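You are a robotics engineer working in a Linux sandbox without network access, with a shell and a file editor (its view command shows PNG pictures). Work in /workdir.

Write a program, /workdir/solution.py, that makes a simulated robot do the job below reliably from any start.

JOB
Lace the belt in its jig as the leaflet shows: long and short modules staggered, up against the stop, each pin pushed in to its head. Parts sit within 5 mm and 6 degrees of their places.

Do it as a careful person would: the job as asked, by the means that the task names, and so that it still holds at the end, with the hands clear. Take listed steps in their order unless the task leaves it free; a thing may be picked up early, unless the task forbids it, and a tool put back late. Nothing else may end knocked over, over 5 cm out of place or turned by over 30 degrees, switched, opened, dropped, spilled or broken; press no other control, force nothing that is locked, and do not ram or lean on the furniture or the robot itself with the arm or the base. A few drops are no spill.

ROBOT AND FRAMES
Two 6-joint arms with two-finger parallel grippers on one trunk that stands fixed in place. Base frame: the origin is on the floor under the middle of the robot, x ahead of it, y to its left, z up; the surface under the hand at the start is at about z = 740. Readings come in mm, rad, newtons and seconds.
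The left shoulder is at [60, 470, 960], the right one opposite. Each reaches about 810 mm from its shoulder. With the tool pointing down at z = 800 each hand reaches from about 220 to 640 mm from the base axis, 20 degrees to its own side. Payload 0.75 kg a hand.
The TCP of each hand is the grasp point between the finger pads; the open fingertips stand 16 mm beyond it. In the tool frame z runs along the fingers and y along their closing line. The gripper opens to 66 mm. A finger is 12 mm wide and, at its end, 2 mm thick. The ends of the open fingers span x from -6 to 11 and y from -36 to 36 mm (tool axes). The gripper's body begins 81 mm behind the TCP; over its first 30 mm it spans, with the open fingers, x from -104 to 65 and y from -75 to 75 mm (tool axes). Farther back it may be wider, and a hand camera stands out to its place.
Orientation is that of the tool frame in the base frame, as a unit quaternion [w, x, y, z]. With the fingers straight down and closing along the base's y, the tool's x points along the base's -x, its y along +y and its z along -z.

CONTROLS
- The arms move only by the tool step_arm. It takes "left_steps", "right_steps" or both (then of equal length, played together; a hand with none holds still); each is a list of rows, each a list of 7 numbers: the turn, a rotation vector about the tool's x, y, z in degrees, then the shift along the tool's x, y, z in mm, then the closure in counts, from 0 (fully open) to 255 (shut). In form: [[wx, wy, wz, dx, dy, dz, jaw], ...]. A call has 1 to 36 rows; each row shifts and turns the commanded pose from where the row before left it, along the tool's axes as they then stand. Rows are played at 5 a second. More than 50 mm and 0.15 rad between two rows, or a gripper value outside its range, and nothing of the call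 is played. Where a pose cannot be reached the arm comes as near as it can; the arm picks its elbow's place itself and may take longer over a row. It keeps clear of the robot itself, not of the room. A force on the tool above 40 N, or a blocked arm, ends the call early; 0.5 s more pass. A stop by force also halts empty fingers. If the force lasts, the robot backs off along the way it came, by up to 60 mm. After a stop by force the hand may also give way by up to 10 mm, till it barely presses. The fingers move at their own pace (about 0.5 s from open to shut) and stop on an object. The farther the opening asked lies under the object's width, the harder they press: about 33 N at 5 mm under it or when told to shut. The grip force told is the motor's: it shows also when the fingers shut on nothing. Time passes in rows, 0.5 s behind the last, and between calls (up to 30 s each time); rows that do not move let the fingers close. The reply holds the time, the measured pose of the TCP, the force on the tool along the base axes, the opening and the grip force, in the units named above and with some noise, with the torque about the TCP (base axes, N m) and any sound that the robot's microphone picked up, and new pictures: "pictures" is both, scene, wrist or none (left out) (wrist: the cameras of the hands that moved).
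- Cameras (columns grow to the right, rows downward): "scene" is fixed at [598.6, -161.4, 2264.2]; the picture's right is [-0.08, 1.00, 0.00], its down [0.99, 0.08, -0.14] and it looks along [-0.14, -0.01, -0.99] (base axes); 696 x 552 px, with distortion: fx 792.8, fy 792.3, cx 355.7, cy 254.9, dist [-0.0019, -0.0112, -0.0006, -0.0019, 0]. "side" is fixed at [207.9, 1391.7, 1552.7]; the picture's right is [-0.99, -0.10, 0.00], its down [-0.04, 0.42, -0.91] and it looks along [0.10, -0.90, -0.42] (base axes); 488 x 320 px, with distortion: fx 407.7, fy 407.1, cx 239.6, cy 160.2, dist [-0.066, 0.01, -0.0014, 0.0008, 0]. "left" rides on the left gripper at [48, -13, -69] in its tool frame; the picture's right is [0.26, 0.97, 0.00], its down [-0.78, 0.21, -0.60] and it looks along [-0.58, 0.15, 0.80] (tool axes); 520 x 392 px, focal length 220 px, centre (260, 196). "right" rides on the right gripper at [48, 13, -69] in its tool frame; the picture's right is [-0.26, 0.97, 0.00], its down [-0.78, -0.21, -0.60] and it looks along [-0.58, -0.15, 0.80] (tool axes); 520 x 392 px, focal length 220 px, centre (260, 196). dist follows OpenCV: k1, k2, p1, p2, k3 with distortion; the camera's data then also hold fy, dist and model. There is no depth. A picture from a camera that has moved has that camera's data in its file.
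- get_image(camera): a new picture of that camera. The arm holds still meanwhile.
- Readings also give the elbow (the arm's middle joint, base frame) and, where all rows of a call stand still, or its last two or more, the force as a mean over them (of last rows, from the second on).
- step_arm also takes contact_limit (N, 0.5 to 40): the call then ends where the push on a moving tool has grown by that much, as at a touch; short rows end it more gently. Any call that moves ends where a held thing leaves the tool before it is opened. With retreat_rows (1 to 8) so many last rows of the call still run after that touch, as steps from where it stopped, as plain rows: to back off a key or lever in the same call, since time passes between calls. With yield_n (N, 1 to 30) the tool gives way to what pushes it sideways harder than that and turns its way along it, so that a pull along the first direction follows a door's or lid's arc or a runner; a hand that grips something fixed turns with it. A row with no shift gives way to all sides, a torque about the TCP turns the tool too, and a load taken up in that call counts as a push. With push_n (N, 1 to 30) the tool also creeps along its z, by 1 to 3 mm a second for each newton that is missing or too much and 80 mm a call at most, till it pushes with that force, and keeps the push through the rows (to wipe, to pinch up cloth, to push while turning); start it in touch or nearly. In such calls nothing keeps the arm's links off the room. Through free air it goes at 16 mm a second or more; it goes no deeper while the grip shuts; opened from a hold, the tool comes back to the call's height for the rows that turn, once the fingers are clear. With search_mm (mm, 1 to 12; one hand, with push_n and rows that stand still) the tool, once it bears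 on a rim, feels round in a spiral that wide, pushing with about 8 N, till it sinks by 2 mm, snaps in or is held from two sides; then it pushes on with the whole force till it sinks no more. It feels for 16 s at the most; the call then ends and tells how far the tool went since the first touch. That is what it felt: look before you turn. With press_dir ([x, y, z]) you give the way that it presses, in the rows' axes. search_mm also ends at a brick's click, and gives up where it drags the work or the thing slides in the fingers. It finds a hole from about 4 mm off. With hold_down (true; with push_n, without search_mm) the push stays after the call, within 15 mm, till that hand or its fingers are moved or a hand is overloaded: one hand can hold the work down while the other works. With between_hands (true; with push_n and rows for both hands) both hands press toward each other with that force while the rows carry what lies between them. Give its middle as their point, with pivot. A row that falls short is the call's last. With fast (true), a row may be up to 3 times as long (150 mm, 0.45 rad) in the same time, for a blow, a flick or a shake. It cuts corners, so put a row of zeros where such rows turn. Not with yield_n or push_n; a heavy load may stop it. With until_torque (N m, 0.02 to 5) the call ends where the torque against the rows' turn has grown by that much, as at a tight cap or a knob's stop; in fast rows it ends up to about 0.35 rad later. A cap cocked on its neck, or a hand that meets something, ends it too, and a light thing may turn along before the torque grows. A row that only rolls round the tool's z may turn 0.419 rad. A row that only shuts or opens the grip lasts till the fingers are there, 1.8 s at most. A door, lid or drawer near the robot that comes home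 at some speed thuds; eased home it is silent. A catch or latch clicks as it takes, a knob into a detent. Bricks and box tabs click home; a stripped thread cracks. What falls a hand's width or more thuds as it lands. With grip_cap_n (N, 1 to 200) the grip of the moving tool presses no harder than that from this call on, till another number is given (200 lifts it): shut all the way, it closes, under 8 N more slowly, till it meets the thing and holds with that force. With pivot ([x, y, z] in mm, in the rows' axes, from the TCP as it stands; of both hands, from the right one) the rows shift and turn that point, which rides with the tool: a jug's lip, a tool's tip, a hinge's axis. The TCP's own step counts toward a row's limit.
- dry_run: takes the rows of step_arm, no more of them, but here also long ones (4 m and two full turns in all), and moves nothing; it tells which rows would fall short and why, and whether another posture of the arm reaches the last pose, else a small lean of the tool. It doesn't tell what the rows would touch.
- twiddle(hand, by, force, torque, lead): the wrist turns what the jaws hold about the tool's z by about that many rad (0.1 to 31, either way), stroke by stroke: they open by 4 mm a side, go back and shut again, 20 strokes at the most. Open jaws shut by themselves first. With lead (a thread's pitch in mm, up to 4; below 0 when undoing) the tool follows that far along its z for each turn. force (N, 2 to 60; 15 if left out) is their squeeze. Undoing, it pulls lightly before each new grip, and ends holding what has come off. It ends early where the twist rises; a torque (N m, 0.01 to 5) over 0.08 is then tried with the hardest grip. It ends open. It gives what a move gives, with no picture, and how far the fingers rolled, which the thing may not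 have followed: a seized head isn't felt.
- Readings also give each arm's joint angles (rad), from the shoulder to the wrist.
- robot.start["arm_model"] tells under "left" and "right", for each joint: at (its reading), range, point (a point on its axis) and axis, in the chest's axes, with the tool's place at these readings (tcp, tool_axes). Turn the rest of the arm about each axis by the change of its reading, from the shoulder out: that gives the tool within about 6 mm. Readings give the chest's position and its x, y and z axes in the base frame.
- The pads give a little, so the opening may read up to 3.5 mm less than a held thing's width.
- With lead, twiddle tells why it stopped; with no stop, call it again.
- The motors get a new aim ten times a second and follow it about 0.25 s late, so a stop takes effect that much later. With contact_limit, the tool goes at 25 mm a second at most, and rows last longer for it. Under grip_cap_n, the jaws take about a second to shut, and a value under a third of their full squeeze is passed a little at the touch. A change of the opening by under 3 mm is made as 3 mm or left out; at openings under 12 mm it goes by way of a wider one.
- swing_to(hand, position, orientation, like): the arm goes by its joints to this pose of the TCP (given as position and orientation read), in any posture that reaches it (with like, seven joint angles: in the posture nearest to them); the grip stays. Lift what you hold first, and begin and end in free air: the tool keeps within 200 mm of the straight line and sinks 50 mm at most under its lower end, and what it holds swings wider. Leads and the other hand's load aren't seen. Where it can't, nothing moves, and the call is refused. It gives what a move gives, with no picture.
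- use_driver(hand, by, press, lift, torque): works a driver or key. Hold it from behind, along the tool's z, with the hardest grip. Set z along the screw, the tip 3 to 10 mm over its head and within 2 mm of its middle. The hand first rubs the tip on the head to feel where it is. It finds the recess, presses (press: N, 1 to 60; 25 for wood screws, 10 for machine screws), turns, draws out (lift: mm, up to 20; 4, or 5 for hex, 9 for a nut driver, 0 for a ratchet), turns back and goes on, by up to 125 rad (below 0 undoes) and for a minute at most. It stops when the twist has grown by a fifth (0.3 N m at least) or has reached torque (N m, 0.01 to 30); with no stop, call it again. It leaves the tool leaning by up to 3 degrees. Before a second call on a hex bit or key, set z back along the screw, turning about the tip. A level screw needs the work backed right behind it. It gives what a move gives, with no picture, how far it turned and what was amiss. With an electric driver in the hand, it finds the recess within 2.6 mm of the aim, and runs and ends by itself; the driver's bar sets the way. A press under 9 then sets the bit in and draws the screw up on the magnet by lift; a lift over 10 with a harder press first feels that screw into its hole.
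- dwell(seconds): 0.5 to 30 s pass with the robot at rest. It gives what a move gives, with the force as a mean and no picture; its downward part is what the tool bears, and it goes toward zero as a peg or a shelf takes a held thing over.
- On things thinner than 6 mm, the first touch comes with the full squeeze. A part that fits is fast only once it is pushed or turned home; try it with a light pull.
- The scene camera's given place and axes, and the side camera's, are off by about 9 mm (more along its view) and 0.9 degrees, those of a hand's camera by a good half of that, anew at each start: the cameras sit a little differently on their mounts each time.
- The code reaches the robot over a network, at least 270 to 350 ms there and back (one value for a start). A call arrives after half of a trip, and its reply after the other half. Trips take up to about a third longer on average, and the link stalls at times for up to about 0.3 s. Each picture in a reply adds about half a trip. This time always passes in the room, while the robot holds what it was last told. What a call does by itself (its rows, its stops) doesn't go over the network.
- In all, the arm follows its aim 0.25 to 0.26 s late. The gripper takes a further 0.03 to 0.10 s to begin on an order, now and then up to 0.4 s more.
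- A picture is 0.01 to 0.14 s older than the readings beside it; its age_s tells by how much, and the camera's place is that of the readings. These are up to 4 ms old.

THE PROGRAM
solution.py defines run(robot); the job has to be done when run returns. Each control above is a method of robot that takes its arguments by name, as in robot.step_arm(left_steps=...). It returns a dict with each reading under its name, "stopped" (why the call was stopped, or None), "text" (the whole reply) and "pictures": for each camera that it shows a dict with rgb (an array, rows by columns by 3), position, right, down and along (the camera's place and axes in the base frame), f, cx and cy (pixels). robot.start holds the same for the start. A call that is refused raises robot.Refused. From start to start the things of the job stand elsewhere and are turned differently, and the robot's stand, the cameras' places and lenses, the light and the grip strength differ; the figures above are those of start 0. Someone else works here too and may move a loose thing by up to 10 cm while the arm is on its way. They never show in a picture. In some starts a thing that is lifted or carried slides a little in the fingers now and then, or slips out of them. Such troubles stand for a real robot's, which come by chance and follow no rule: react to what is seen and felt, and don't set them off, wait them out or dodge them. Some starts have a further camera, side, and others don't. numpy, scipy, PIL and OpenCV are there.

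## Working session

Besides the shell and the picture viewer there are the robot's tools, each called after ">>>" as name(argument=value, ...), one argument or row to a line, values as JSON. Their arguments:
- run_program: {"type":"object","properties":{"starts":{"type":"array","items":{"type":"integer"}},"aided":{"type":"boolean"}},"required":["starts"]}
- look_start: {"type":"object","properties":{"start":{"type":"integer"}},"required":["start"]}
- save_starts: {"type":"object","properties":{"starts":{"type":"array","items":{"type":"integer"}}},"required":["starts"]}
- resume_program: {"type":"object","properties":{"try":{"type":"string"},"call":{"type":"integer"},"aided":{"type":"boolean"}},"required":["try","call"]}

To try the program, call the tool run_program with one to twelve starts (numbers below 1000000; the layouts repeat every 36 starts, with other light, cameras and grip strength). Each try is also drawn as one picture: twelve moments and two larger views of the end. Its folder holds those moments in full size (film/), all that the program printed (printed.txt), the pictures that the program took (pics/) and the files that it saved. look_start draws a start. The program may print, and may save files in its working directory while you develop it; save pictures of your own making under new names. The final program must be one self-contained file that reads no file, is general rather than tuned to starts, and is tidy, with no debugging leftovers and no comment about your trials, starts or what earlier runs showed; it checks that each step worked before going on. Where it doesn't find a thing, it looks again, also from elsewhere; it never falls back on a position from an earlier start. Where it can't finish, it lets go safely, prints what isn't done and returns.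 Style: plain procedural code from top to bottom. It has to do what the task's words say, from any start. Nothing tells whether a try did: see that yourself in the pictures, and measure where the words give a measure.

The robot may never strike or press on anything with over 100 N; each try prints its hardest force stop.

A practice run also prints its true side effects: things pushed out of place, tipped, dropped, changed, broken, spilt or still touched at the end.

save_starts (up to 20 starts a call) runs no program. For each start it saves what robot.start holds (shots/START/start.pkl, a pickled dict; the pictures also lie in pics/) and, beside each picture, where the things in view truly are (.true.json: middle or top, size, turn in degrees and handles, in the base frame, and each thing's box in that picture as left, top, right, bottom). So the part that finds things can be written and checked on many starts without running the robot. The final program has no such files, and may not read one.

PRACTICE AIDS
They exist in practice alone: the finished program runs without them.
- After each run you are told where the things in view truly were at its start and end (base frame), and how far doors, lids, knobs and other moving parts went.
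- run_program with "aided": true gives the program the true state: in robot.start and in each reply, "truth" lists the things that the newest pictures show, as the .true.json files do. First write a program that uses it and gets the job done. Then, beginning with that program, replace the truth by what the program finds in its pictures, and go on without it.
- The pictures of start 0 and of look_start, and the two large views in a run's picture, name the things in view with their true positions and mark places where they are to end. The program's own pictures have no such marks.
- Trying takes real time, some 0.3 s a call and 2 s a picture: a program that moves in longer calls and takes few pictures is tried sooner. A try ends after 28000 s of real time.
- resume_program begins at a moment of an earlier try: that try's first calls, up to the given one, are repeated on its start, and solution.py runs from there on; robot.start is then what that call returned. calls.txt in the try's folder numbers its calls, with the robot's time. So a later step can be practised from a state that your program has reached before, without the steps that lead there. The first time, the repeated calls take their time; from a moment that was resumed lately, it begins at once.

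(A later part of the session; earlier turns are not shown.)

>>> run_program(
  starts=[300,301,302,303,304,305,306,307,308,309,310,311],
)

```text
start 300: the program ran to its end; ended at 1547 s after 677 calls; force stops 0; side effects: none; picture: runs/051_start300/film.png
truly, at the start (base frame, mm): long belt module middle [243.0, 122.0, 747.0], turned -90.0 degrees; short belt module middle [258.0, 3.0, 747.0], turned -79.0 degrees; long belt module middle [283.0, -96.0, 747.0], turned -88.0 degrees; short belt module middle [361.0, 218.0, 747.0], turned 105.0 degrees; hinge pin middle [378.0, -550.0, 759.0], turned -61.0 degrees; long belt module middle [363.0, 21.0, 747.0], turned -98.0 degrees; short belt module middle [374.0, -139.0, 747.0], turned -140.0 degrees; hinge pin middle [411.0, -532.0, 759.0], turned -61.0 degrees; long belt module middle [458.0, 128.0, 747.0], turned 108.0 degrees; short belt module middle [456.0, 22.0, 747.0], turned -84.0 degrees; hinge pin middle [444.0, -513.0, 759.0], turned -61.0 degrees; long belt module middle [469.0, -88.0, 747.0], turned -89.0 degrees; short belt module middle [597.0, -111.0, 747.0], turned 113.0 degrees; hinge pin middle [477.0, -495.0, 759.0], turned -61.0 degrees
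truly, at the end (base frame, mm): long belt module middle [391.0, -299.0, 765.0], turned 90.0 degrees; short belt module middle [466.0, -224.0, 765.0], turned 90.0 degrees; long belt module middle [504.0, -250.0, 765.0], turned 90.0 degrees; short belt module middle [353.0, -324.0, 765.0], turned 91.0 degrees; hinge pin middle [410.0, -276.0, 764.0], turned -90.0 degrees; long belt module middle [429.0, -249.0, 765.0], turned -90.0 degrees; short belt module middle [504.0, -324.0, 765.0], turned -90.0 degrees; hinge pin middle [372.0, -276.0, 764.0], turned -89.0 degrees; long belt module middle [353.0, -249.0, 765.0], turned 90.0 degrees; short belt module middle [429.0, -324.0, 765.0], turned -90.0 degrees; hinge pin middle [448.0, -276.0, 764.0], turned -90.0 degrees; long belt module middle [466.0, -299.0, 765.0], turned -90.0 degrees; short belt module middle [390.0, -224.0, 765.0], turned 90.0 degrees; hinge pin middle [485.0, -276.0, 764.0], turned -90.0 degrees; pin rest middle [428.0, -498.0, 750.0], turned -56.0 degrees; belt leaflet middle [770.0, -338.0, 873.0], turned -87.0 degrees
Mishap: short 3 lies otherwise than expected.
The belt is laced and up against the stop.

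start 301: the program ran to its end; ended at 1978 s after 844 calls; force stops 0; side effects: none; picture: runs/051_start301/film.png
truly, at the start (base frame, mm): long belt module middle [293.0, 224.0, 747.0], turned -104.0 degrees; short belt module middle [258.0, 70.0, 747.0], turned -92.0 degrees; long belt module middle [251.0, -39.0, 747.0], turned -75.0 degrees; short belt module middle [408.0, 197.0, 747.0], turned -10.0 degrees; hinge pin middle [384.0, -573.0, 759.0], turned -50.0 degrees; long belt module middle [363.0, 81.0, 747.0], turned -95.0 degrees; short belt module middle [444.0, -72.0, 747.0], turned -116.0 degrees; hinge pin middle [414.0, -549.0, 759.0], turned -50.0 degrees; long belt module middle [515.0, 250.0, 747.0], turned -141.0 degrees; short belt module middle [456.0, 30.0, 747.0], turned 150.0 degrees; hinge pin middle [443.0, -525.0, 759.0], turned -50.0 degrees; long belt module middle [600.0, -48.0, 747.0], turned 159.0 degrees; short belt module middle [601.0, 106.0, 747.0], turned -105.0 degrees; hinge pin middle [472.0, -501.0, 759.0], turned -50.0 degrees
truly, at the end (base frame, mm): long belt module middle [391.0, -249.0, 765.0], turned 90.0 degrees; short belt module middle [466.0, -174.0, 765.0], turned 90.0 degrees; long belt module middle [504.0, -200.0, 765.0], turned 90.0 degrees; short belt module middle [391.0, -174.0, 765.0], turned -90.0 degrees; hinge pin middle [372.0, -226.0, 764.0], turned -89.0 degrees; long belt module middle [466.0, -249.0, 765.0], turned -90.0 degrees; short belt module middle [504.0, -274.0, 765.0], turned 90.0 degrees; hinge pin middle [410.0, -227.0, 764.0], turned -90.0 degrees; long belt module middle [353.0, -200.0, 765.0], turned 90.0 degrees; short belt module middle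 [429.0, -274.0, 765.0], turned 90.0 degrees; hinge pin middle [448.0, -226.0, 764.0], turned -90.0 degrees; long belt module middle [429.0, -199.0, 765.0], turned 90.0 degrees; short belt module middle [353.0, -274.0, 765.0], turned -89.0 degrees; hinge pin middle [485.0, -226.0, 764.0], turned -90.0 degrees; pin rest middle [426.0, -535.0, 750.0], turned -50.0 degrees; belt leaflet middle [764.0, -318.0, 873.0], turned -90.0 degrees
Mishap: short 3 is not where it was.
The belt is laced and up against the stop.

start 302: the program ran to its end; ended at 1622 s after 697 calls; force stops 0; side effects: none; picture: runs/051_start302/film.png
truly, at the start (base frame, mm): long belt module middle [348.0, 152.0, 747.0], turned -80.0 degrees; short belt module middle [327.0, 24.0, 747.0], turned 158.0 degrees; long belt module middle [322.0, -134.0, 747.0], turned -102.0 degrees; short belt module middle [511.0, 136.0, 747.0], turned -102.0 degrees; hinge pin middle [343.0, -571.0, 759.0], turned -114.0 degrees; long belt module middle [431.0, 14.0, 747.0], turned -76.0 degrees; short belt module middle [436.0, -118.0, 747.0], turned 76.0 degrees; hinge pin middle [378.0, -586.0, 759.0], turned -114.0 degrees; long belt module middle [648.0, 61.0, 747.0], turned 29.0 degrees; short belt module middle [540.0, 56.0, 747.0], turned -96.0 degrees; hinge pin middle [413.0, -602.0, 759.0], turned -114.0 degrees; long belt module middle [522.0, -88.0, 747.0], turned -94.0 degrees; short belt module middle [614.0, -93.0, 747.0], turned -32.0 degrees; hinge pin middle [448.0, -617.0, 759.0], turned -114.0 degrees
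truly, at the end (base frame, mm): long belt module middle [441.0, -299.0, 765.0], turned -90.0 degrees; short belt module middle [516.0, -224.0, 765.0], turned 90.0 degrees; long belt module middle [554.0, -249.0, 765.0], turned 90.0 degrees; short belt module middle [403.0, -324.0, 765.0], turned -89.0 degrees; hinge pin middle [422.0, -276.0, 764.0], turned -89.0 degrees; long belt module middle [479.0, -249.0, 765.0], turned -90.0 degrees; short belt module middle [554.0, -324.0, 765.0], turned -90.0 degrees; hinge pin middle [460.0, -276.0, 764.0], turned -90.0 degrees; long belt module middle [403.0, -249.0, 765.0], turned -90.0 degrees; short belt module middle [441.0, -224.0, 765.0], turned -90.0 degrees; hinge pin middle [498.0, -276.0, 764.0], turned -90.0 degrees; long belt module middle [517.0, -299.0, 765.0], turned -90.0 degrees; short belt module middle [479.0, -324.0, 765.0], turned -90.0 degrees; hinge pin middle [535.0, -277.0, 764.0], turned -90.0 degrees; pin rest middle [398.0, -591.0, 750.0], turned -114.0 degrees
Mishap: short 1 lies otherwise than expected.
The belt is laced and up against the stop.

start 303: the program ran to its end; ended at 1876 s after 778 calls; force stops 0; side effects: none; picture: runs/051_start303/film.png
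truly, at the start (base frame, mm): long belt module middle [307.0, 261.0, 747.0], turned -83.0 degrees; short belt module middle [293.0, 139.0, 747.0], turned -99.0 degrees; long belt module middle [274.0, -4.0, 747.0], turned -82.0 degrees; short belt module middle [405.0, 285.0, 747.0], turned -99.0 degrees; hinge pin middle [342.0, -530.0, 759.0], turned -97.0 degrees; long belt module middle [381.0, 129.0, 747.0], turned -91.0 degrees; short belt module middle [456.0, -26.0, 747.0], turned -174.0 degrees; hinge pin middle [380.0, -535.0, 759.0], turned -97.0 degrees; long belt module middle [540.0, 250.0, 747.0], turned -166.0 degrees; short belt module middle [459.0, 144.0, 747.0], turned -65.0 degrees; hinge pin middle [418.0, -540.0, 759.0], turned -97.0 degrees; long belt module middle [578.0, 21.0, 747.0], turned 75.0 degrees; short belt module middle [578.0, 159.0, 747.0], turned -146.0 degrees; hinge pin middle [455.0, -545.0, 759.0], turned -97.0 degrees; pin rest middle [399.0, -534.0, 750.0], turned -97.0 degrees; roll middle [340.0, -980.0, 750.0], turned -40.0 degrees
truly, at the end (base frame, mm): long belt module middle [429.0, -149.0, 765.0], turned -90.0 degrees; short belt module middle [466.0, -124.0, 765.0], turned 90.0 degrees; long belt module middle [504.0, -149.0, 765.0], turned 90.0 degrees; short belt module middle [354.0, -224.0, 765.0], turned -89.0 degrees; hinge pin middle [373.0, -176.0, 764.0], turned -90.0 degrees; long belt module middle [467.0, -199.0, 765.0], turned -90.0 degrees; short belt module middle [504.0, -224.0, 765.0], turned 90.0 degrees; hinge pin middle [410.0, -177.0, 764.0], turned -90.0 degrees; long belt module middle [354.0, -149.0, 765.0], turned 90.0 degrees; short belt module middle [429.0, -224.0, 765.0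], turned -90.0 degrees; hinge pin middle [448.0, -177.0, 764.0], turned -90.0 degrees; long belt module middle [391.0, -199.0, 765.0], turned 90.0 degrees; short belt module middle [391.0, -124.0, 765.0], turned 90.0 degrees; hinge pin middle [485.0, -177.0, 764.0], turned -90.0 degrees; pin rest middle [402.0, -535.0, 750.0], turned -98.0 degrees; belt leaflet middle [734.0, -290.0, 873.0], turned -88.0 degrees
Mishap: long 3 lies otherwise than expected.
The belt is laced and up against the stop.

start 304: the program ran to its end; ended at 1518 s after 630 calls; force stops 0; side effects: none; picture: runs/051_start304/film.png
truly, at the start (base frame, mm): long belt module middle [280.0, 147.0, 747.0], turned -92.0 degrees; short belt module middle [265.0, 30.0, 747.0], turned -81.0 degrees; long belt module middle [261.0, -78.0, 747.0], turned -87.0 degrees; short belt module middle [358.0, 140.0, 747.0], turned -100.0 degrees; hinge pin middle [412.0, -629.0, 759.0], turned -103.0 degrees; long belt module middle [371.0, 33.0, 747.0], turned -100.0 degrees; short belt module middle [373.0, -123.0, 747.0], turned 150.0 degrees; hinge pin middle [449.0, -638.0, 759.0], turned -103.0 degrees; long belt module middle [478.0, 155.0, 747.0], turned 1.0 degrees; short belt module middle [498.0, 54.0, 747.0], turned -64.0 degrees; hinge pin middle [486.0, -647.0, 759.0], turned -103.0 degrees; long belt module middle [480.0, -96.0, 747.0], turned 102.0 degrees; short belt module middle [621.0, 69.0, 747.0], turned 27.0 degrees; hinge pin middle [523.0, -655.0, 759.0], turned -103.0 degrees; belt leaflet middle [662.0, -268.0, 873.0], turned -92.0 degrees
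truly, at the end (base frame, mm): long belt module middle [392.0, -299.0, 765.0], turned 90.0 degrees; short belt module middle [467.0, -224.0, 765.0], turned 90.0 degrees; long belt module middle [504.0, -249.0, 765.0], turned 90.0 degrees; short belt module middle [429.0, -324.0, 765.0], turned -90.0 degrees; hinge pin middle [411.0, -276.0, 764.0], turned -90.0 degrees; long belt module middle [429.0, -249.0, 765.0], turned -90.0 degrees; short belt module middle [504.0, -324.0, 765.0], turned -90.0 degrees; hinge pin middle [448.0, -276.0, 764.0], turned -90.0 degrees; long belt module middle [354.0, -249.0, 765.0], turned -90.0 degrees; short belt module middle [392.0, -224.0, 765.0], turned 90.0 degrees; hinge pin middle [485.0, -277.0, 764.0], turned -90.0 degrees; long belt module middle [467.0, -299.0, 765.0], turned 90.0 degrees; short belt module middle [669.0, 48.0, 747.0], turned 22.0 degrees; hinge pin middle [523.0, -655.0, 759.0], turned -103.0 degrees
Mishap: the right arm was stopped (stopped in row 8 (right hand): the held thing left the tool; the commanded pose is now the measured one).
Mishap: the right arm was stopped (stopped in row 8 (right hand): the held thing left the tool; the commanded pose is now the measured one).
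Mishap: long 4 lies otherwise than expected.
Mishap: short 4 lies otherwise than expected.
Mishap: no short module was found within reach.
Mishap: no short module was found within reach.
Mishap: no short module was found within reach.
Mishap: no short module was found within reach.
Mishap: no short module was found within reach.
Mishap: no short module was found within reach.
Mishap: no short module was found within reach.
Mishap: no short module was found within reach.
Mishap: no short module was found within reach.
Not done: row 5 right module, pin 4, check of pin 1, check of pin 2, check of pin 3, check of pin 4, check at the stop.

start 305: the program ran to its end; ended at 1545 s after 670 calls; force stops 0; side effects: none; picture: runs/051_start305/film.png
truly, at the start (base frame, mm): long belt module middle [346.0, 143.0, 747.0], turned -112.0 degrees; short belt module middle [288.0, 44.0, 747.0], turned 82.0 degrees; long belt module middle [256.0, -89.0, 747.0], turned -105.0 degrees; short belt module middle [507.0, 238.0, 747.0], turned 168.0 degrees; hinge pin middle [409.0, -669.0, 759.0], turned -68.0 degrees; long belt module middle [384.0, 2.0, 747.0], turned -91.0 degrees; short belt module middle [375.0, -113.0, 747.0], turned -79.0 degrees; hinge pin middle [445.0, -654.0, 759.0], turned -68.0 degrees; long belt module middle [505.0, 110.0, 747.0], turned -86.0 degrees; short belt module middle [457.0, 15.0, 747.0], turned -86.0 degrees; hinge pin middle [480.0, -639.0, 759.0], turned -68.0 degrees; long belt module middle [479.0, -87.0, 747.0], turned 88.0 degrees; short belt module middle [607.0, -109.0, 747.0], turned 19.0 degrees; hinge pin middle [515.0, -625.0, 759.0], turned -68.0 degrees
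truly, at the end (base frame, mm): long belt module middle [391.0, -299.0, 765.0], turned -90.0 degrees; short belt module middle [467.0, -224.0, 765.0], turned -90.0 degrees; long belt module middle [504.0, -249.0, 765.0], turned 90.0 degrees; short belt module middle [354.0, -324.0, 765.0], turned 91.0 degrees; hinge pin middle [373.0, -276.0, 764.0], turned -90.0 degrees; long belt module middle [429.0, -249.0, 765.0], turned -90.0 degrees; short belt module middle [504.0, -324.0, 765.0], turned 90.0 degrees; hinge pin middle [410.0, -276.0, 764.0], turned -90.0 degrees; long belt module middle [354.0, -249.0, 765.0], turned -90.0 degrees; short belt module middle [429.0, -324.0, 765.0], turned -90.0 degrees; hinge pin middle [448.0, -276.0, 764.0], turned -90.0 degrees; long belt module middle [467.0, -299.0, 765.0], turned 90.0 degrees; short belt module middle [391.0, -224.0, 765.0], turned -90.0 degrees; hinge pin middle [485.0, -277.0, 764.0], turned -90.0 degrees; pin rest middle [460.0, -644.0, 750.0], turned -68.0 degrees; belt leaflet middle [766.0, -366.0, 873.0], turned -87.0 degrees
The belt is laced and up against the stop.

start 306: the program ran to its end; ended at 1850 s after 802 calls; force stops 0; side effects: none; picture: runs/051_start306/film.png
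truly, at the start (base frame, mm): long belt module middle [303.0, 255.0, 747.0], turned -88.0 degrees; short belt module middle [254.0, 135.0, 747.0], turned -88.0 degrees; long belt module middle [297.0, 4.0, 747.0], turned -93.0 degrees; short belt module middle [440.0, 284.0, 747.0], turned 131.0 degrees; hinge pin middle [274.0, -507.0, 759.0], turned -85.0 degrees; long belt module middle [370.0, 136.0, 747.0], turned -83.0 degrees; short belt module middle [463.0, -21.0, 747.0], turned -90.0 degrees; hinge pin middle [312.0, -504.0, 759.0], turned -85.0 degrees; long belt module middle [579.0, 237.0, 747.0], turned -177.0 degrees; short belt module middle [471.0, 86.0, 747.0], turned -114.0 degrees; hinge pin middle [350.0, -501.0, 759.0], turned -85.0 degrees; long belt module middle [574.0, -1.0, 747.0], turned 65.0 degrees; short belt module middle [574.0, 152.0, 747.0], turned -48.0 degrees; hinge pin middle [387.0, -498.0, 759.0], turned -85.0 degrees
truly, at the end (base frame, mm): long belt module middle [391.0, -199.0, 765.0], turned -89.0 degrees; short belt module middle [466.0, -124.0, 765.0], turned 90.0 degrees; long belt module middle [504.0, -149.0, 765.0], turned 90.0 degrees; short belt module middle [353.0, -224.0, 765.0], turned 92.0 degrees; hinge pin middle [372.0, -176.0, 764.0], turned -89.0 degrees; long belt module middle [466.0, -199.0, 765.0], turned -90.0 degrees; short belt module middle [504.0, -224.0, 765.0], turned -90.0 degrees; hinge pin middle [409.0, -176.0, 764.0], turned -89.0 degrees; long belt module middle [352.0, -149.0, 765.0], turned 90.0 degrees; short belt module middle [429.0, -224.0, 765.0], turned -90.0 degrees; hinge pin middle [448.0, -177.0, 764.0], turned -90.0 degrees; long belt module middle [428.0, -149.0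, 765.0], turned -90.0 degrees; short belt module middle [390.0, -124.0, 765.0], turned -90.0 degrees; hinge pin middle [485.0, -176.0, 764.0], turned -90.0 degrees; pin rest middle [330.0, -499.0, 750.0], turned -85.0 degrees
Mishap: short 5 lies otherwise than expected.
The belt is laced and up against the stop.

start 307: the program ran to its end; ended at 1752 s after 757 calls; force stops 0; side effects: none; picture: runs/051_start307/film.png
truly, at the start (base frame, mm): long belt module middle [279.0, 216.0, 747.0], turned -104.0 degrees; short belt module middle [241.0, 94.0, 747.0], turned -86.0 degrees; long belt module middle [249.0, -11.0, 747.0], turned -96.0 degrees; short belt module middle [362.0, 228.0, 747.0], turned -93.0 degrees; hinge pin middle [369.0, -532.0, 759.0], turned -123.0 degrees; long belt module middle [370.0, 122.0, 747.0], turned 95.0 degrees; short belt module middle [413.0, -21.0, 747.0], turned -78.0 degrees; hinge pin middle [401.0, -552.0, 759.0], turned -123.0 degrees; long belt module middle [464.0, 194.0, 747.0], turned -116.0 degrees; short belt module middle [666.0, 129.0, 747.0], turned -59.0 degrees; hinge pin middle [433.0, -573.0, 759.0], turned -123.0 degrees; long belt module middle [512.0, 5.0, 747.0], turned -94.0 degrees; short belt module middle [605.0, 47.0, 747.0], turned 107.0 degrees; hinge pin middle [465.0, -594.0, 759.0], turned -123.0 degrees
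truly, at the end (base frame, mm): long belt module middle [391.0, -199.0, 765.0], turned 90.0 degrees; short belt module middle [466.0, -125.0, 765.0], turned 90.0 degrees; long belt module middle [504.0, -149.0, 765.0], turned 90.0 degrees; short belt module middle [391.0, -124.0, 765.0], turned -90.0 degrees; hinge pin middle [410.0, -176.0, 764.0], turned -90.0 degrees; long belt module middle [429.0, -149.0, 765.0], turned 90.0 degrees; short belt module middle [504.0, -224.0, 765.0], turned -90.0 degrees; hinge pin middle [448.0, -176.0, 764.0], turned -90.0 degrees; long belt module middle [354.0, -149.0, 765.0], turned -90.0 degrees; short belt module middle [353.0, -224.0, 765.0], turned -89.0 degrees; hinge pin middle [373.0, -176.0, 764.0], turned -90.0 degrees; long belt module middle [466.0, -200.0, 765.0], turned -90.0 degrees; short belt module middle [429.0, -224.0, 765.0], turned 90.0 degrees; hinge pin middle [485.0, -178.0, 764.0], turned -90.0 degrees; pin rest middle [419.0, -560.0, 750.0], turned -123.0 degrees; belt leaflet middle [737.0, -260.0, 873.0], turned -79.0 degrees
Mishap: short 3 lies otherwise than expected.
The belt is laced and up against the stop.

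start 308: the program ran to its end; ended at 1611 s after 712 calls; force stops 0; side effects: none; picture: runs/051_start308/film.png
truly, at the start (base frame, mm): long belt module middle [299.0, 59.0, 747.0], turned -98.0 degrees; short belt module middle [335.0, -35.0, 747.0], turned -88.0 degrees; long belt module middle [295.0, -133.0, 747.0], turned -84.0 degrees; short belt module middle [416.0, 132.0, 747.0], turned 113.0 degrees; hinge pin middle [315.0, -549.0, 759.0], turned -96.0 degrees; long belt module middle [406.0, -18.0, 747.0], turned -91.0 degrees; short belt module middle [409.0, -164.0, 747.0], turned 55.0 degrees; hinge pin middle [352.0, -553.0, 759.0], turned -96.0 degrees; long belt module middle [508.0, 99.0, 747.0], turned -84.0 degrees; short belt module middle [622.0, -124.0, 747.0], turned -71.0 degrees; hinge pin middle [390.0, -557.0, 759.0], turned -96.0 degrees; long belt module middle [516.0, -149.0, 747.0], turned 67.0 degrees; short belt module middle [498.0, -25.0, 747.0], turned -110.0 degrees; hinge pin middle [428.0, -561.0, 759.0], turned -96.0 degrees; pin rest middle [371.0, -552.0, 750.0], turned -96.0 degrees; belt leaflet middle [731.0, -388.0, 873.0], turned -91.0 degrees
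truly, at the end (base frame, mm): long belt module middle [441.0, -349.0, 765.0], turned 90.0 degrees; short belt module middle [516.0, -274.0, 765.0], turned 90.0 degrees; long belt module middle [554.0, -299.0, 765.0], turned 90.0 degrees; short belt module middle [441.0, -274.0, 765.0], turned 90.0 degrees; hinge pin middle [422.0, -326.0, 764.0], turned -90.0 degrees; long belt module middle [479.0, -299.0, 765.0], turned -90.0 degrees; short belt module middle [554.0, -374.0, 765.0], turned -90.0 degrees; hinge pin middle [460.0, -326.0, 764.0], turned -90.0 degrees; long belt module middle [404.0, -299.0, 765.0], turned -90.0 degrees; short belt module middle [404.0, -374.0, 765.0], turned -89.0 degrees; hinge pin middle [498.0, -327.0, 764.0], turned -90.0 degrees; long belt module middle [517.0, -349.0, 765.0], turned 90.0 degrees; short belt module middle [479.0, -374.0, 765.0], turned -90.0 degrees; hinge pin middle [535.0, -327.0, 764.0], turned -90.0 degrees; pin rest middle [372.0, -552.0, 750.0], turned -96.0 degrees; belt leaflet middle [731.0, -388.0, 873.0], turned -91.0 degrees
Mishap: short 3 lies otherwise than expected.
The belt is laced and up against the stop.

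start 309: the program ran to its end; ended at 1631 s after 714 calls; force stops 0; side effects: none; picture: runs/051_start309/film.png
truly, at the start (base frame, mm): long belt module middle [322.0, 126.0, 747.0], turned -174.0 degrees; short belt module middle [325.0, 24.0, 747.0], turned -58.0 degrees; long belt module middle [314.0, -89.0, 747.0], turned -98.0 degrees; short belt module middle [414.0, 237.0, 747.0], turned -92.0 degrees; hinge pin middle [378.0, -548.0, 759.0], turned -76.0 degrees; long belt module middle [421.0, -25.0, 747.0], turned -98.0 degrees; short belt module middle [427.0, -131.0, 747.0], turned -43.0 degrees; hinge pin middle [415.0, -539.0, 759.0], turned -76.0 degrees; long belt module middle [459.0, 113.0, 747.0], turned 164.0 degrees; short belt module middle [512.0, 15.0, 747.0], turned -90.0 degrees; hinge pin middle [452.0, -529.0, 759.0], turned -76.0 degrees; long belt module middle [523.0, -88.0, 747.0], turned -83.0 degrees; short belt module middle [607.0, -68.0, 747.0], turned 15.0 degrees; hinge pin middle [489.0, -520.0, 759.0], turned -76.0 degrees; pin rest middle [432.0, -531.0, 750.0], turned -76.0 degrees
truly, at the end (base frame, mm): long belt module middle [441.0, -299.0, 765.0], turned 90.0 degrees; short belt module middle [517.0, -224.0, 765.0], turned -90.0 degrees; long belt module middle [554.0, -249.0, 765.0], turned 90.0 degrees; short belt module middle [403.0, -324.0, 765.0], turned -90.0 degrees; hinge pin middle [422.0, -276.0, 764.0], turned -90.0 degrees; long belt module middle [516.0, -299.0, 765.0], turned -90.0 degrees; short belt module middle [554.0, -324.0, 765.0], turned 90.0 degrees; hinge pin middle [460.0, -276.0, 764.0], turned -90.0 degrees; long belt module middle [403.0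, -249.0, 765.0], turned 90.0 degrees; short belt module middle [479.0, -324.0, 765.0], turned -90.0 degrees; hinge pin middle [498.0, -277.0, 764.0], turned -90.0 degrees; long belt module middle [479.0, -249.0, 765.0], turned -90.0 degrees; short belt module middle [441.0, -224.0, 765.0], turned -90.0 degrees; hinge pin middle [535.0, -276.0, 764.0], turned -90.0 degrees; pin rest middle [433.0, -531.0, 750.0], turned -76.0 degrees
Mishap: long 2 lies otherwise than expected.
The belt is laced and up against the stop.

start 310: the program ran to its end; ended at 1811 s after 778 calls; force stops 0; side effects: none; picture: runs/051_start310/film.png
truly, at the start (base frame, mm): long belt module middle [306.0, 176.0, 747.0], turned -90.0 degrees; short belt module middle [311.0, 74.0, 747.0], turned -101.0 degrees; long belt module middle [315.0, -41.0, 747.0], turned -88.0 degrees; short belt module middle [457.0, 253.0, 747.0], turned 160.0 degrees; hinge pin middle [532.0, -587.0, 759.0], turned -68.0 degrees; long belt module middle [423.0, 68.0, 747.0], turned -92.0 degrees; short belt module middle [431.0, -70.0, 747.0], turned 179.0 degrees; hinge pin middle [568.0, -573.0, 759.0], turned -68.0 degrees; long belt module middle [588.0, 280.0, 747.0], turned -12.0 degrees; short belt module middle [522.0, 105.0, 747.0], turned -80.0 degrees; hinge pin middle [603.0, -558.0, 759.0], turned -68.0 degrees; long belt module middle [521.0, -35.0, 747.0], turned 58.0 degrees; short belt module middle [626.0, 114.0, 747.0], turned 63.0 degrees; hinge pin middle [638.0, -544.0, 759.0], turned -68.0 degrees; pin rest middle [583.0, -563.0, 750.0], turned -68.0 degrees; roll middle [390.0, -1030.0, 750.0], turned -40.0 degrees
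truly, at the end (base frame, mm): long belt module middle [441.0, -249.0, 765.0], turned -90.0 degrees; short belt module middle [517.0, -174.0, 765.0], turned 90.0 degrees; long belt module middle [554.0, -199.0, 765.0], turned 90.0 degrees; short belt module middle [404.0, -274.0, 765.0], turned 90.0 degrees; hinge pin middle [498.0, -226.0, 764.0], turned -90.0 degrees; long belt module middle [479.0, -199.0, 765.0], turned -90.0 degrees; short belt module middle [554.0, -274.0, 765.0], turned -90.0 degrees; hinge pin middle [535.0, -226.0, 764.0], turned -90.0 degrees; long belt module middle [404.0, -199.0, 765.0], turned -90.0 degrees; short belt module middle [479.0, -274.0, 765.0], turned -90.0 degrees; hinge pin middle [460.0, -226.0, 764.0], turned -90.0 degrees; long belt module middle [517.0, -249.0, 765.0], turned -90.0 degrees; short belt module middle [441.0, -174.0, 765.0], turned 90.0 degrees; hinge pin middle [423.0, -226.0, 764.0], turned -90.0 degrees; pin rest middle [582.0, -563.0, 750.0], turned -68.0 degrees
The belt is laced and up against the stop.

start 311: the program ran to its end; ended at 1607 s after 682 calls; force stops 0; side effects: none; picture: runs/051_start311/film.png
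truly, at the start (base frame, mm): long belt module middle [255.0, 103.0, 747.0], turned -90.0 degrees; short belt module middle [261.0, -41.0, 747.0], turned -99.0 degrees; long belt module middle [261.0, -141.0, 747.0], turned -75.0 degrees; short belt module middle [352.0, 156.0, 747.0], turned -20.0 degrees; hinge pin middle [289.0, -585.0, 759.0], turned -93.0 degrees; long belt module middle [378.0, -36.0, 747.0], turned 73.0 degrees; short belt module middle [367.0, -181.0, 747.0], turned -118.0 degrees; hinge pin middle [327.0, -586.0, 759.0], turned -93.0 degrees; long belt module middle [522.0, 156.0, 747.0], turned -37.0 degrees; short belt module middle [465.0, -35.0, 747.0], turned -93.0 degrees; hinge pin middle [365.0, -588.0, 759.0], turned -93.0 degrees; long belt module middle [488.0, -131.0, 747.0], turned -139.0 degrees; short belt module middle [596.0, -72.0, 747.0], turned 91.0 degrees; hinge pin middle [403.0, -590.0, 759.0], turned -93.0 degrees; belt leaflet middle [675.0, -391.0, 873.0], turned -95.0 degrees; pin rest middle [345.0, -584.0, 750.0], turned -93.0 degrees
truly, at the end (base frame, mm): long belt module middle [391.0, -349.0, 765.0], turned 90.0 degrees; short belt module middle [466.0, -274.0, 765.0], turned 90.0 degrees; long belt module middle [504.0, -299.0, 765.0], turned 90.0 degrees; short belt module middle [354.0, -374.0, 765.0], turned -89.0 degrees; hinge pin middle [373.0, -326.0, 764.0], turned -90.0 degrees; long belt module middle [466.0, -349.0, 765.0], turned -90.0 degrees; short belt module middle [504.0, -374.0, 765.0], turned 90.0 degrees; hinge pin middle [410.0, -326.0, 764.0], turned -90.0 degrees; long belt module middle [354.0, -299.0, 765.0], turned -90.0 degrees; short belt module middle [429.0, -374.0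, 765.0], turned -90.0 degrees; hinge pin middle [448.0, -327.0, 764.0], turned -90.0 degrees; long belt module middle [429.0, -299.0, 765.0], turned 90.0 degrees; short belt module middle [391.0, -274.0, 765.0], turned 90.0 degrees; hinge pin middle [485.0, -327.0, 764.0], turned -90.0 degrees; pin rest middle [347.0, -585.0, 750.0], turned -93.0 degrees; belt leaflet middle [675.0, -391.0, 873.0], turned -95.0 degrees
The belt is laced and up against the stop.
```

View /workdir/runs/051_start304/film.png

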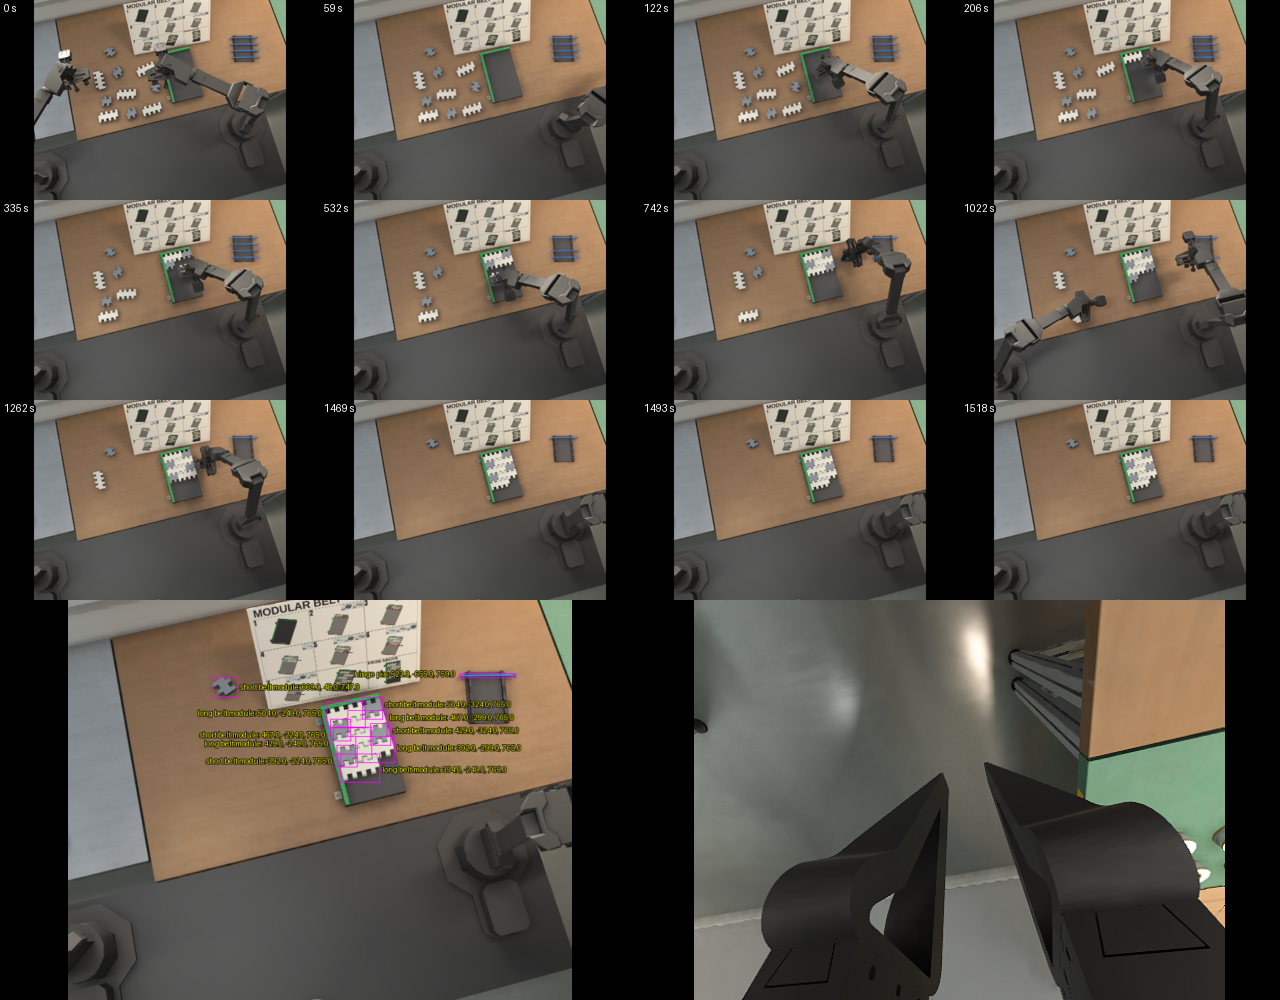

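```bash
cd /workdir && cat src/90_dev.py && cat w/lib.py w/show.py && ls runs/051_start304 | head -20 && tail -80 runs/051_start304/calls.txt | cut -c1-150
```

```text
# ================================================================ development only
import pickle, time, sys, os, traceback
np.set_printoptions(precision=1, suppress=True, linewidth=220, sign=" ")
DEV = SimpleNamespace(calls=0, pics=0, reply=None, cpu=time.process_time(), stop=None, resume=None, views=[], moves=[], w=None, verbose=1, most=1400, shown=16, test=None, drops={})
_print, _log = print, open("log.txt", "w")


def print(*a, **k):
    k["flush"] = True
    _print(*a, **k, file=_log)


class Spy:
    def __init__(self, robot):
        self.robot, self.start, self.Refused = robot, robot.start, robot.Refused

    def __getattr__(self, name):
        def call(**kw):
            DEV.calls += 1
            if DEV.calls > DEV.most:
                raise Halt
            reply = getattr(self.robot, name)(**kw)
            DEV.reply = reply
            text = reply.get("text", "")
            if reply.get("stopped"):
                print(f"  !! call {DEV.calls} {name} stopped: {reply['stopped']}")
            for line in text.splitlines():
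                if "out of reach" in line:
                    _note(f"  SHORT {line[line.find('row'):][:100]}")
                if "sound" in line.lower() or "heard" in line.lower() or "short" in line.lower().split(":")[0]:
                    print(f"  !! call {DEV.calls}: {line[:200]}")
            return reply
        return call


def _deg(m):
    t = to_twist(m)
    return np.r_[t[:3], np.degrees(t[3:])]


def _wrap(name, before=None, after=None):
    f = globals()[name]

    def g(*a, **k):
        if before:
            before(*a, **k)
        r = f(*a, **k)
        if after:
            after(r, *a, **k)
        return r
    globals()[name] = g


def _after_look(view, w, hand, sought=None):
    DEV.pics += 1
    held = w.arm[hand].held
    jig = inv(where(w, "jig"))
    text = ""
    if held:
        m = jig @ where(w, held)
        if w.kind[held] == "pin":
            m = m @ shift(x=-PIN_HALF)
        text = f"{held} in jig {_deg(m)} hand {_deg(w.value[held])[:3]}"
    elif sought in w.kind:
        text = f"{sought} at {where(w, sought)[:3, 3]} {heading(where(w, sought)):.1f} slope {np.degrees(np.arcsin(where(w, sought)[2, 0])):.1f}"
    q = " ".join(f"{n.replace('ong ', '').replace('hort ', '').replace('in ', '')}{'=' if n in view.seen else '!'}{int(v * 100)}" for n, v in view.quality.items())
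    print(f"  look {DEV.pics} c{DEV.calls} {hand[0]} {sys._getframe(2).f_code.co_name}/{sys._getframe(3).f_code.co_name} {text} o={w.arm[hand].opening} | {q}")
    marks = []
    for n in view.quality:
        if n in w.kind:
            M = relative(w, view.camera, n)[0]
            marks.append((n, n in view.seen, project(view.picture, apply(M, visible_edges(w, view, n, M)[:, :3])).astype(np.float32)))
    state = {k: v for k, v in vars(w).items() if k != "robot"}
    state["cov"] = w.cov.astype(np.float32)
    pickle.dump(dict(n=DEV.pics, hand=hand, picture={**view.picture, "rgb": cv2.imencode(".jpg", view.picture["rgb"], [1, 97])[1]}, marks=marks,
                     value=dict(w.value), kind=dict(w.kind), parent=dict(w.parent), joints=w.arm[hand].joints, truth=DEV.reply.get("truth")), open("views.pkl", "ab"))


def _before_drive(w, hand, goals, *a, **k):
    DEV.from_ = w.arm[hand].joints, np.c_[w.arm[hand].drift, np.sqrt(w.arm[hand].drift_variance)]


def _after_drive(r, w, hand, goals, speed=30.0, touching=False):
    arm = w.arm[hand]
    DEV.moves.append((DEV.calls, hand, DEV.from_[0], goals, arm.joints, DEV.from_[1], touching, speed, DEV.reply.get(hand + "_force")))
    if DEV.verbose > 1:
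        print(f"    drive c{DEV.calls} way {(goals[-1] - (goals[-2] if len(goals) > 1 else DEV.from_[0])) * 1e3} miss {(arm.joints - goals[-1]) * 1e3} F {DEV.reply.get(hand + '_force')}")


class Halt(Exception):
    pass


def _checkpoint(label):
    def f(w, *a):
        print(f"== {label} {a} call {DEV.calls} t={DEV.reply['time_s'] if DEV.reply and 'time_s' in DEV.reply else 0} cpu={time.process_time() - DEV.cpu:.0f}", flush=True)
        pickle.dump(({k: v for k, v in vars(w).items() if k != "robot"}, DEV.calls, DEV.pics), open(f"state_{DEV.calls}.pkl", "wb"))
        if DEV.stop == (label, *a):
            raise Halt
    return f


def _belt(r, w, *a):
    print("   belt", " ".join(f"{k[0]}{'LR'[k[1]]}{_deg(displacement(w, n, *k))[[0, 1, 5]]}" for k, n in w.laid.items()))


def _note(text):
    print(text)
    DEV.notes.append(f"c{DEV.calls} {text.strip()}")


def _grip_text(grip):
    return f"tip {apply(grip, (0, 0, TIP_Z))} tilt {np.degrees(np.arccos(-grip[2, 2])):.0f} close {heading(grip @ turn('z', 90)):.0f}"


DEV.notes, DEV.outs = [], {}
_wrap("look", after=_after_look)
_wrap("measure", after=lambda r, w, v, n, *a: "fingers" in n and print(f"   {n} {v.opening} {r} {v.quality.get(n, 0):.2f} {w.value[v.camera][:3, 3]}"))
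_wrap("drive", _before_drive, _after_drive)
_wrap("lay_module", _checkpoint("lay"), _belt)
_wrap("lace_pin", _checkpoint("pin"), _belt)
_wrap("close_up", _checkpoint("close"), _belt)
_wrap("search", after=lambda r, w, kinds: (_note if any(missing(w, k) for k in kinds) else print)(f"  search {kinds} missing {[missing(w, k) for k in kinds]} " + str({n: where(w, n)[:2, 3].round().tolist() for k in kinds for n in loose(w, k)})))
_wrap("take", lambda w, hand, name, half, grip, *a: print(f"  take {hand} {name} {where(w, name)[:3, 3]} {heading(where(w, name)):.0f} half {half} {_grip_text(grip)}"))
_wrap("clear_hands", lambda w: DEV.notes.append(f"c{DEV.calls} MISHAP " + (f"SLIP {[a.held for a in w.arm.values()]} z {[round(where(w, a.held)[2, 3]) for a in w.arm.values() if a.held]}" if "held thing left" in str(sys.exc_info()[1]) else str(sys.exc_info()[1]))))
_wrap("spot", after=lambda r, w, v, n: print("  spot", n, r, n in w.kind and _deg(where(w, n))))
_wrap("end_width", after=lambda r, w, v, n, e: print(f"  width {n} {e} {r}"))
_wrap("tamp", lambda w, *a: _note(f"  tamp {a} {_deg(from_twist(seating(w, *a)))}"))
_wrap("standing_out", after=lambda r, w, h: (print(f"  out {h} {r:.1f}"), DEV.outs.setdefault(h, []).append(round(float(r), 1))))
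_wrap("push_along", after=lambda r, w, t, way, lag: r or _note(f"  LAG {(t[-1] - where(w, 'right'))[:3, 3] @ way:.1f} to go"))
_wrap("settle", lambda *a: setattr(DEV, "c0", DEV.calls), lambda r, *a: DEV.verbose > 1 and print(f"    settle {DEV.calls - DEV.c0} calls worst {r:.2f}"))
_run, _new_world, _wake, _bearings, _lay, _lace = run, new_world, wake, get_bearings, lay_module, lace_pin


def new_world(robot):
    if DEV.resume:
        state, DEV.calls, DEV.pics = pickle.load(open(DEV.resume, "rb"))
        DEV.w = SimpleNamespace(robot=robot, **{"missed": Counter(), **state})
    else:
        DEV.w = _new_world(robot)
    return DEV.w


def wake(w, hand):
    if not DEV.resume:
        _wake(w, hand)


def get_bearings(w):
    if not DEV.resume:
        _bearings(w)
    if DEV.test:
        test, DEV.test = DEV.test, None
        test(w)


_slide = slide_in


def slide_in(w, name, row, side):
    at = DEV.drops.pop((row, side), None)
    if at:
        place = where(w, "jig") @ shift(at[0], at[1])
        if len(at) > 2:
            other = min(loose(w, at[2]), key=lambda n: norm(where(w, n)[:2, 3] - w.arm["right"].shoulder[:2]))
            place = shift(at[0], at[1]) @ where(w, other)
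        travel(w, "right", lying(*place[:2, 3], TABLE + CARRY_HEIGHT, heading(where(w, "jig")) + 8) @ inv(w.value[name]), where(w, "right")[2, 3])
        set_opening(w, "right", 20.0)
        set_opening(w, "right", 0.0)
        truth = w.robot.get_image(camera="scene").get("truth") or []
        _note(f"  DROP {name} {at} " + str([(t["centre"], t["yaw"], t["tilt"]) for t in truth if "module" in t["name"] and norm(np.subtract(t["centre"][:2], place[:2, 3])) < 60]))
        raise Trouble("test drop")
    _slide(w, name, row, side)


_thread = thread


def thread(w, name, hinge):
    at = DEV.drops.pop(hinge, None)
    if at:
        place = mouth(w, hinge) @ lying(at[0] + PIN_HALF, at[1], 24, at[2])
        travel(w, "right", place @ inv(w.value[name]), where(w, "right")[2, 3])
        set_opening(w, "right", 20.0)
        set_opening(w, "right", 0.0)
        truth = w.robot.get_image(camera="scene").get("truth") or []
        _note(f"  DROP {name} {at} " + str([(t["centre"], t["yaw"], t["tilt"]) for t in truth if t["name"] == "hinge pin" and norm(np.subtract(t["centre"][:2], place[:2, 3])) < 50]))
        raise Trouble("test drop")
    _thread(w, name, hinge)


def test_grips(w):
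    global grips_on
    every = grips_on
    grip = {k: knuckle_grip(k, 2, 10) for k in CELLS}
    names = sorted(loose(w, "long") + loose(w, "short"), key=lambda n: -min(norm(where(w, n)[:2, 3] - w.arm[h].shoulder[:2]) for h in HANDS))
    for n, pick in zip(names, DEV.picks):
        grips_on = lambda kind: [(c, g) for c, g in every(kind) if pick(kind, apply(g, (0, 0, TIP_Z)), np.degrees(np.arccos(-g[2, 2])))]
        try:
            _note(f"  near {n} {bring_near(w, n, grip[w.kind[n]])}")
        except Trouble as t:
            _note(f"trouble {t}")
            clear_hands(w)
    raise Halt


def lay_module(w, row, side):
    if (row, side) not in w.laid or sys._getframe(1).f_code.co_name != "persist" or row == max(w.laid)[0] and row - 1 not in w.threaded:
        _lay(w, row, side)


def lace_pin(w, hinge):
    if hinge not in w.laced or len(w.laced) == 4:
        _lace(w, hinge)


def run(robot):
    t0 = time.time()
    try:
        _run(Spy(robot))
    except Halt:
        pass
    except Exception:
        _print("CRASH", traceback.format_exc()[-600:])
    pickle.dump(DEV.moves, open("moves.pkl", "wb"))
    w = DEV.w
    _print("NOTES", *[n[:110] for n in DEV.notes[:DEV.shown]], len(DEV.notes), sep="\n  ")
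    _print("OUTS", DEV.outs)
    _print(f"END calls {DEV.calls} pics {DEV.pics} real {time.time() - t0:.0f}s cpu {time.process_time() - DEV.cpu:.0f}s laid {len(w.laid)} laced {len(w.laced)} zero", w.value["right zero"] * 1e3, w.value["left zero"] * 1e3)


#OPTIONS
import sys,pickle,json,glob,time; sys.path.insert(0,'/workdir/w')
for _f in sorted(glob.glob('/workdir/src/[1-8]*.py')): exec(compile(open(_f).read(),_f,'exec'))
from sheet import sheet
np.set_printoptions(precision=2, suppress=True, linewidth=190)
def overlay(w,view,sc=2,names=None):
    im=view.picture['rgb'].copy()
    cs=cv2.findContours(view.hidden.astype(np.uint8),cv2.RETR_LIST,cv2.CHAIN_APPROX_NONE)[0];cv2.drawContours(im,cs,-1,(255,255,0),1)
    im=cv2.resize(im,None,fx=sc,fy=sc,interpolation=cv2.INTER_CUBIC)
    for n in names or view.quality:
        if n not in w.kind and 'fingers' not in n: continue
        M=relative(w,view.camera,n)[0];E=visible_edges(w,view,n,M)
        for u in project(view.picture,apply(M,E[:,:3])):
            cv2.circle(im,(int((u[0]+.5)*sc*16-8),int((u[1]+.5)*sc*16-8)),16,(255,0,0) if n in view.seen else (255,0,255),-1,cv2.LINE_AA,4)
    return im
import sys,pickle,cv2,numpy as np; sys.path.insert(0,'/workdir/w')
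from sheet import sheet
def views(run):
    f=open(f'/workdir/runs/{run}/views.pkl','rb');V={}
    while True:
        try: v=pickle.load(f)
        except EOFError: return V
        v['picture']['rgb']=cv2.imdecode(v['picture']['rgb'],1);V[v['n']]=v
if __name__=='__main__':
    V=views(sys.argv[1]);ns=[int(a) for a in sys.argv[2].split(',')];sc=float(sys.argv[3]) if len(sys.argv)>3 else 1.5
    crop=[int(a) for a in sys.argv[4].split(',')] if len(sys.argv)>4 else (0,520,0,392);ims=[]
    for n in ns:
        v=V[n];im=cv2.resize(v['picture']['rgb'],None,fx=sc,fy=sc,interpolation=cv2.INTER_CUBIC)
        if 'raw' not in sys.argv:
          for name,ok,U in v['marks']:
            for u in U: cv2.circle(im,(int((u[0]+.5)*sc*16-8),int((u[1]+.5)*sc*16-8)),16,(255,0,0) if ok else (255,0,255),-1,cv2.LINE_AA,4)
        ims.append(im[int(crop[2]*sc):int(crop[3]*sc),int(crop[0]*sc):int(crop[1]*sc)])
    sheet(ims,max(1,min(len(ns),int(1700//ims[0].shape[1]))),'/workdir/w/a.png',labels=ns)
calls.txt
film
film.png
pics
printed.txt
solution.py
551 1259.3 s step_arm
552 1261.8 s step_arm
553 1264.2 s step_arm
554 1266.9 s step_arm
555 1269.9 s step_arm
556 1273.6 s step_arm
557 1275.0 s step_arm
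558 1275.4 s get_image
559 1286.8 s step_arm
560 1288.0 s step_arm
561 1295.9 s step_arm
562 1296.9 s swing_to
563 1297.2 s get_image
564 1299.9 s step_arm
565 1300.2 s get_image
566 1302.7 s step_arm
567 1303.1 s get_image
568 1305.0 s step_arm
569 1307.1 s step_arm
570 1308.5 s step_arm
571 1311.6 s step_arm
572 1311.9 s get_image
573 1315.6 s step_arm
574 1315.9 s get_image
575 1318.2 s step_arm
576 1319.4 s step_arm
577 1322.2 s step_arm
578 1322.6 s get_image
579 1330.9 s step_arm
580 1334.5 s step_arm
581 1336.0 s step_arm
582 1344.0 s step_arm
583 1345.7 s step_arm
584 1346.7 s swing_to
585 1347.0 s get_image
586 1349.7 s step_arm
587 1350.0 s get_image
588 1352.7 s step_arm
589 1353.0 s get_image
590 1354.9 s step_arm
591 1356.8 s step_arm
592 1358.4 s step_arm
593 1359.8 s step_arm
594 1362.5 s step_arm
595 1362.8 s get_image
596 1371.4 s step_arm
597 1375.7 s step_arm
598 1379.3 s step_arm
599 1379.7 s get_image
600 1383.6 s step_arm
601 1384.0 s get_image
602 1386.3 s step_arm
603 1388.0 s step_arm
604 1391.4 s step_arm
605 1394.6 s step_arm
606 1395.0 s get_image
607 1397.0 s step_arm
608 1398.5 s step_arm
609 1401.7 s step_arm
610 1402.1 s get_image
611 1414.8 s step_arm
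612 1416.0 s step_arm
613 1424.1 s step_arm
614 1427.0 s step_arm
615 1428.0 s swing_to
616 1428.3 s get_image
617 1431.0 s step_arm
618 1431.3 s get_image
619 1435.8 s step_arm
620 1448.2 s step_arm
621 1451.6 s step_arm
622 1459.7 s step_arm
623 1460.0 s get_image
624 1468.7 s get_image
625 1477.5 s get_image
626 1485.1 s get_image
627 1493.0 s get_image
628 1500.8 s get_image
629 1509.4 s get_image
630 1517.4 s get_image
```

>>> save_starts(
  starts=[304],
)

```text
shots/304: start.pkl, pics/000_scene.true.json, pics/000_right.true.json, pics/000_left.true.json, pics/000_side.true.json
```

```bash
cd /workdir && ls w | head -100; ls shots | head -50; ls runs/051_start304/pics | tail -12
```

```text
a.png
b.png
base.py
c5.pkl
c5b.pkl
e1.py
e2.py
e3.py
e4.py
e5.py
e6.py
ed.py
extra.py
extra2.py
extra3.py
extra4.py
final_v1.py
final_v2.py
jigs.pkl
jigs2.pkl
kin.py
lib.py
mv.py
o0.txt
o1.txt
p1.py
p10.py
p11.py
p12.py
p13.py
p14.py
p2.py
p3.py
p4.py
p5.py
p6.py
p7.py
p8.py
p9.py
q1.py
q2.py
q3.py
q4.py
q5.py
q6.py
q7.py
s.pkl
s016_127.pkl
sheet.py
sheet0.png
sheet1.png
sheet2.png
sheet3.png
show.py
src_v18
src_v19
src_v20
src_v21
src_v22
t1.py
t10.py
t11.py
t12.py
t13.py
t14.py
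t15.py
t16.py
t17.py
t18.py
t19.py
t2.py
t20.py
t21.py
t22.py
t23.py
t24.py
t25.py
t26.py
t27.py
t28.py
t29.py
t3.py
t30.py
t31.py
t32.py
t33.py
t34.py
t35.py
t4.py
t40.py
t41.py
t42.py
t43.py
t44.py
t45.py
t46.py
t47.py
t48.py
t5.py
t6.py
0
1
10
101
11
12
13
14
15
16
17
18
19
2
20
21
217
22
23
24
25
26
27
28
29
3
30
304
31
32
33
34
35
4
5
55
6
65
68
7
8
9
680_scene.json
680_scene.png
681_scene.json
681_scene.png
682_scene.json
682_scene.png
683_scene.json
683_scene.png
684_scene.json
684_scene.png
685_scene.json
685_scene.png
```

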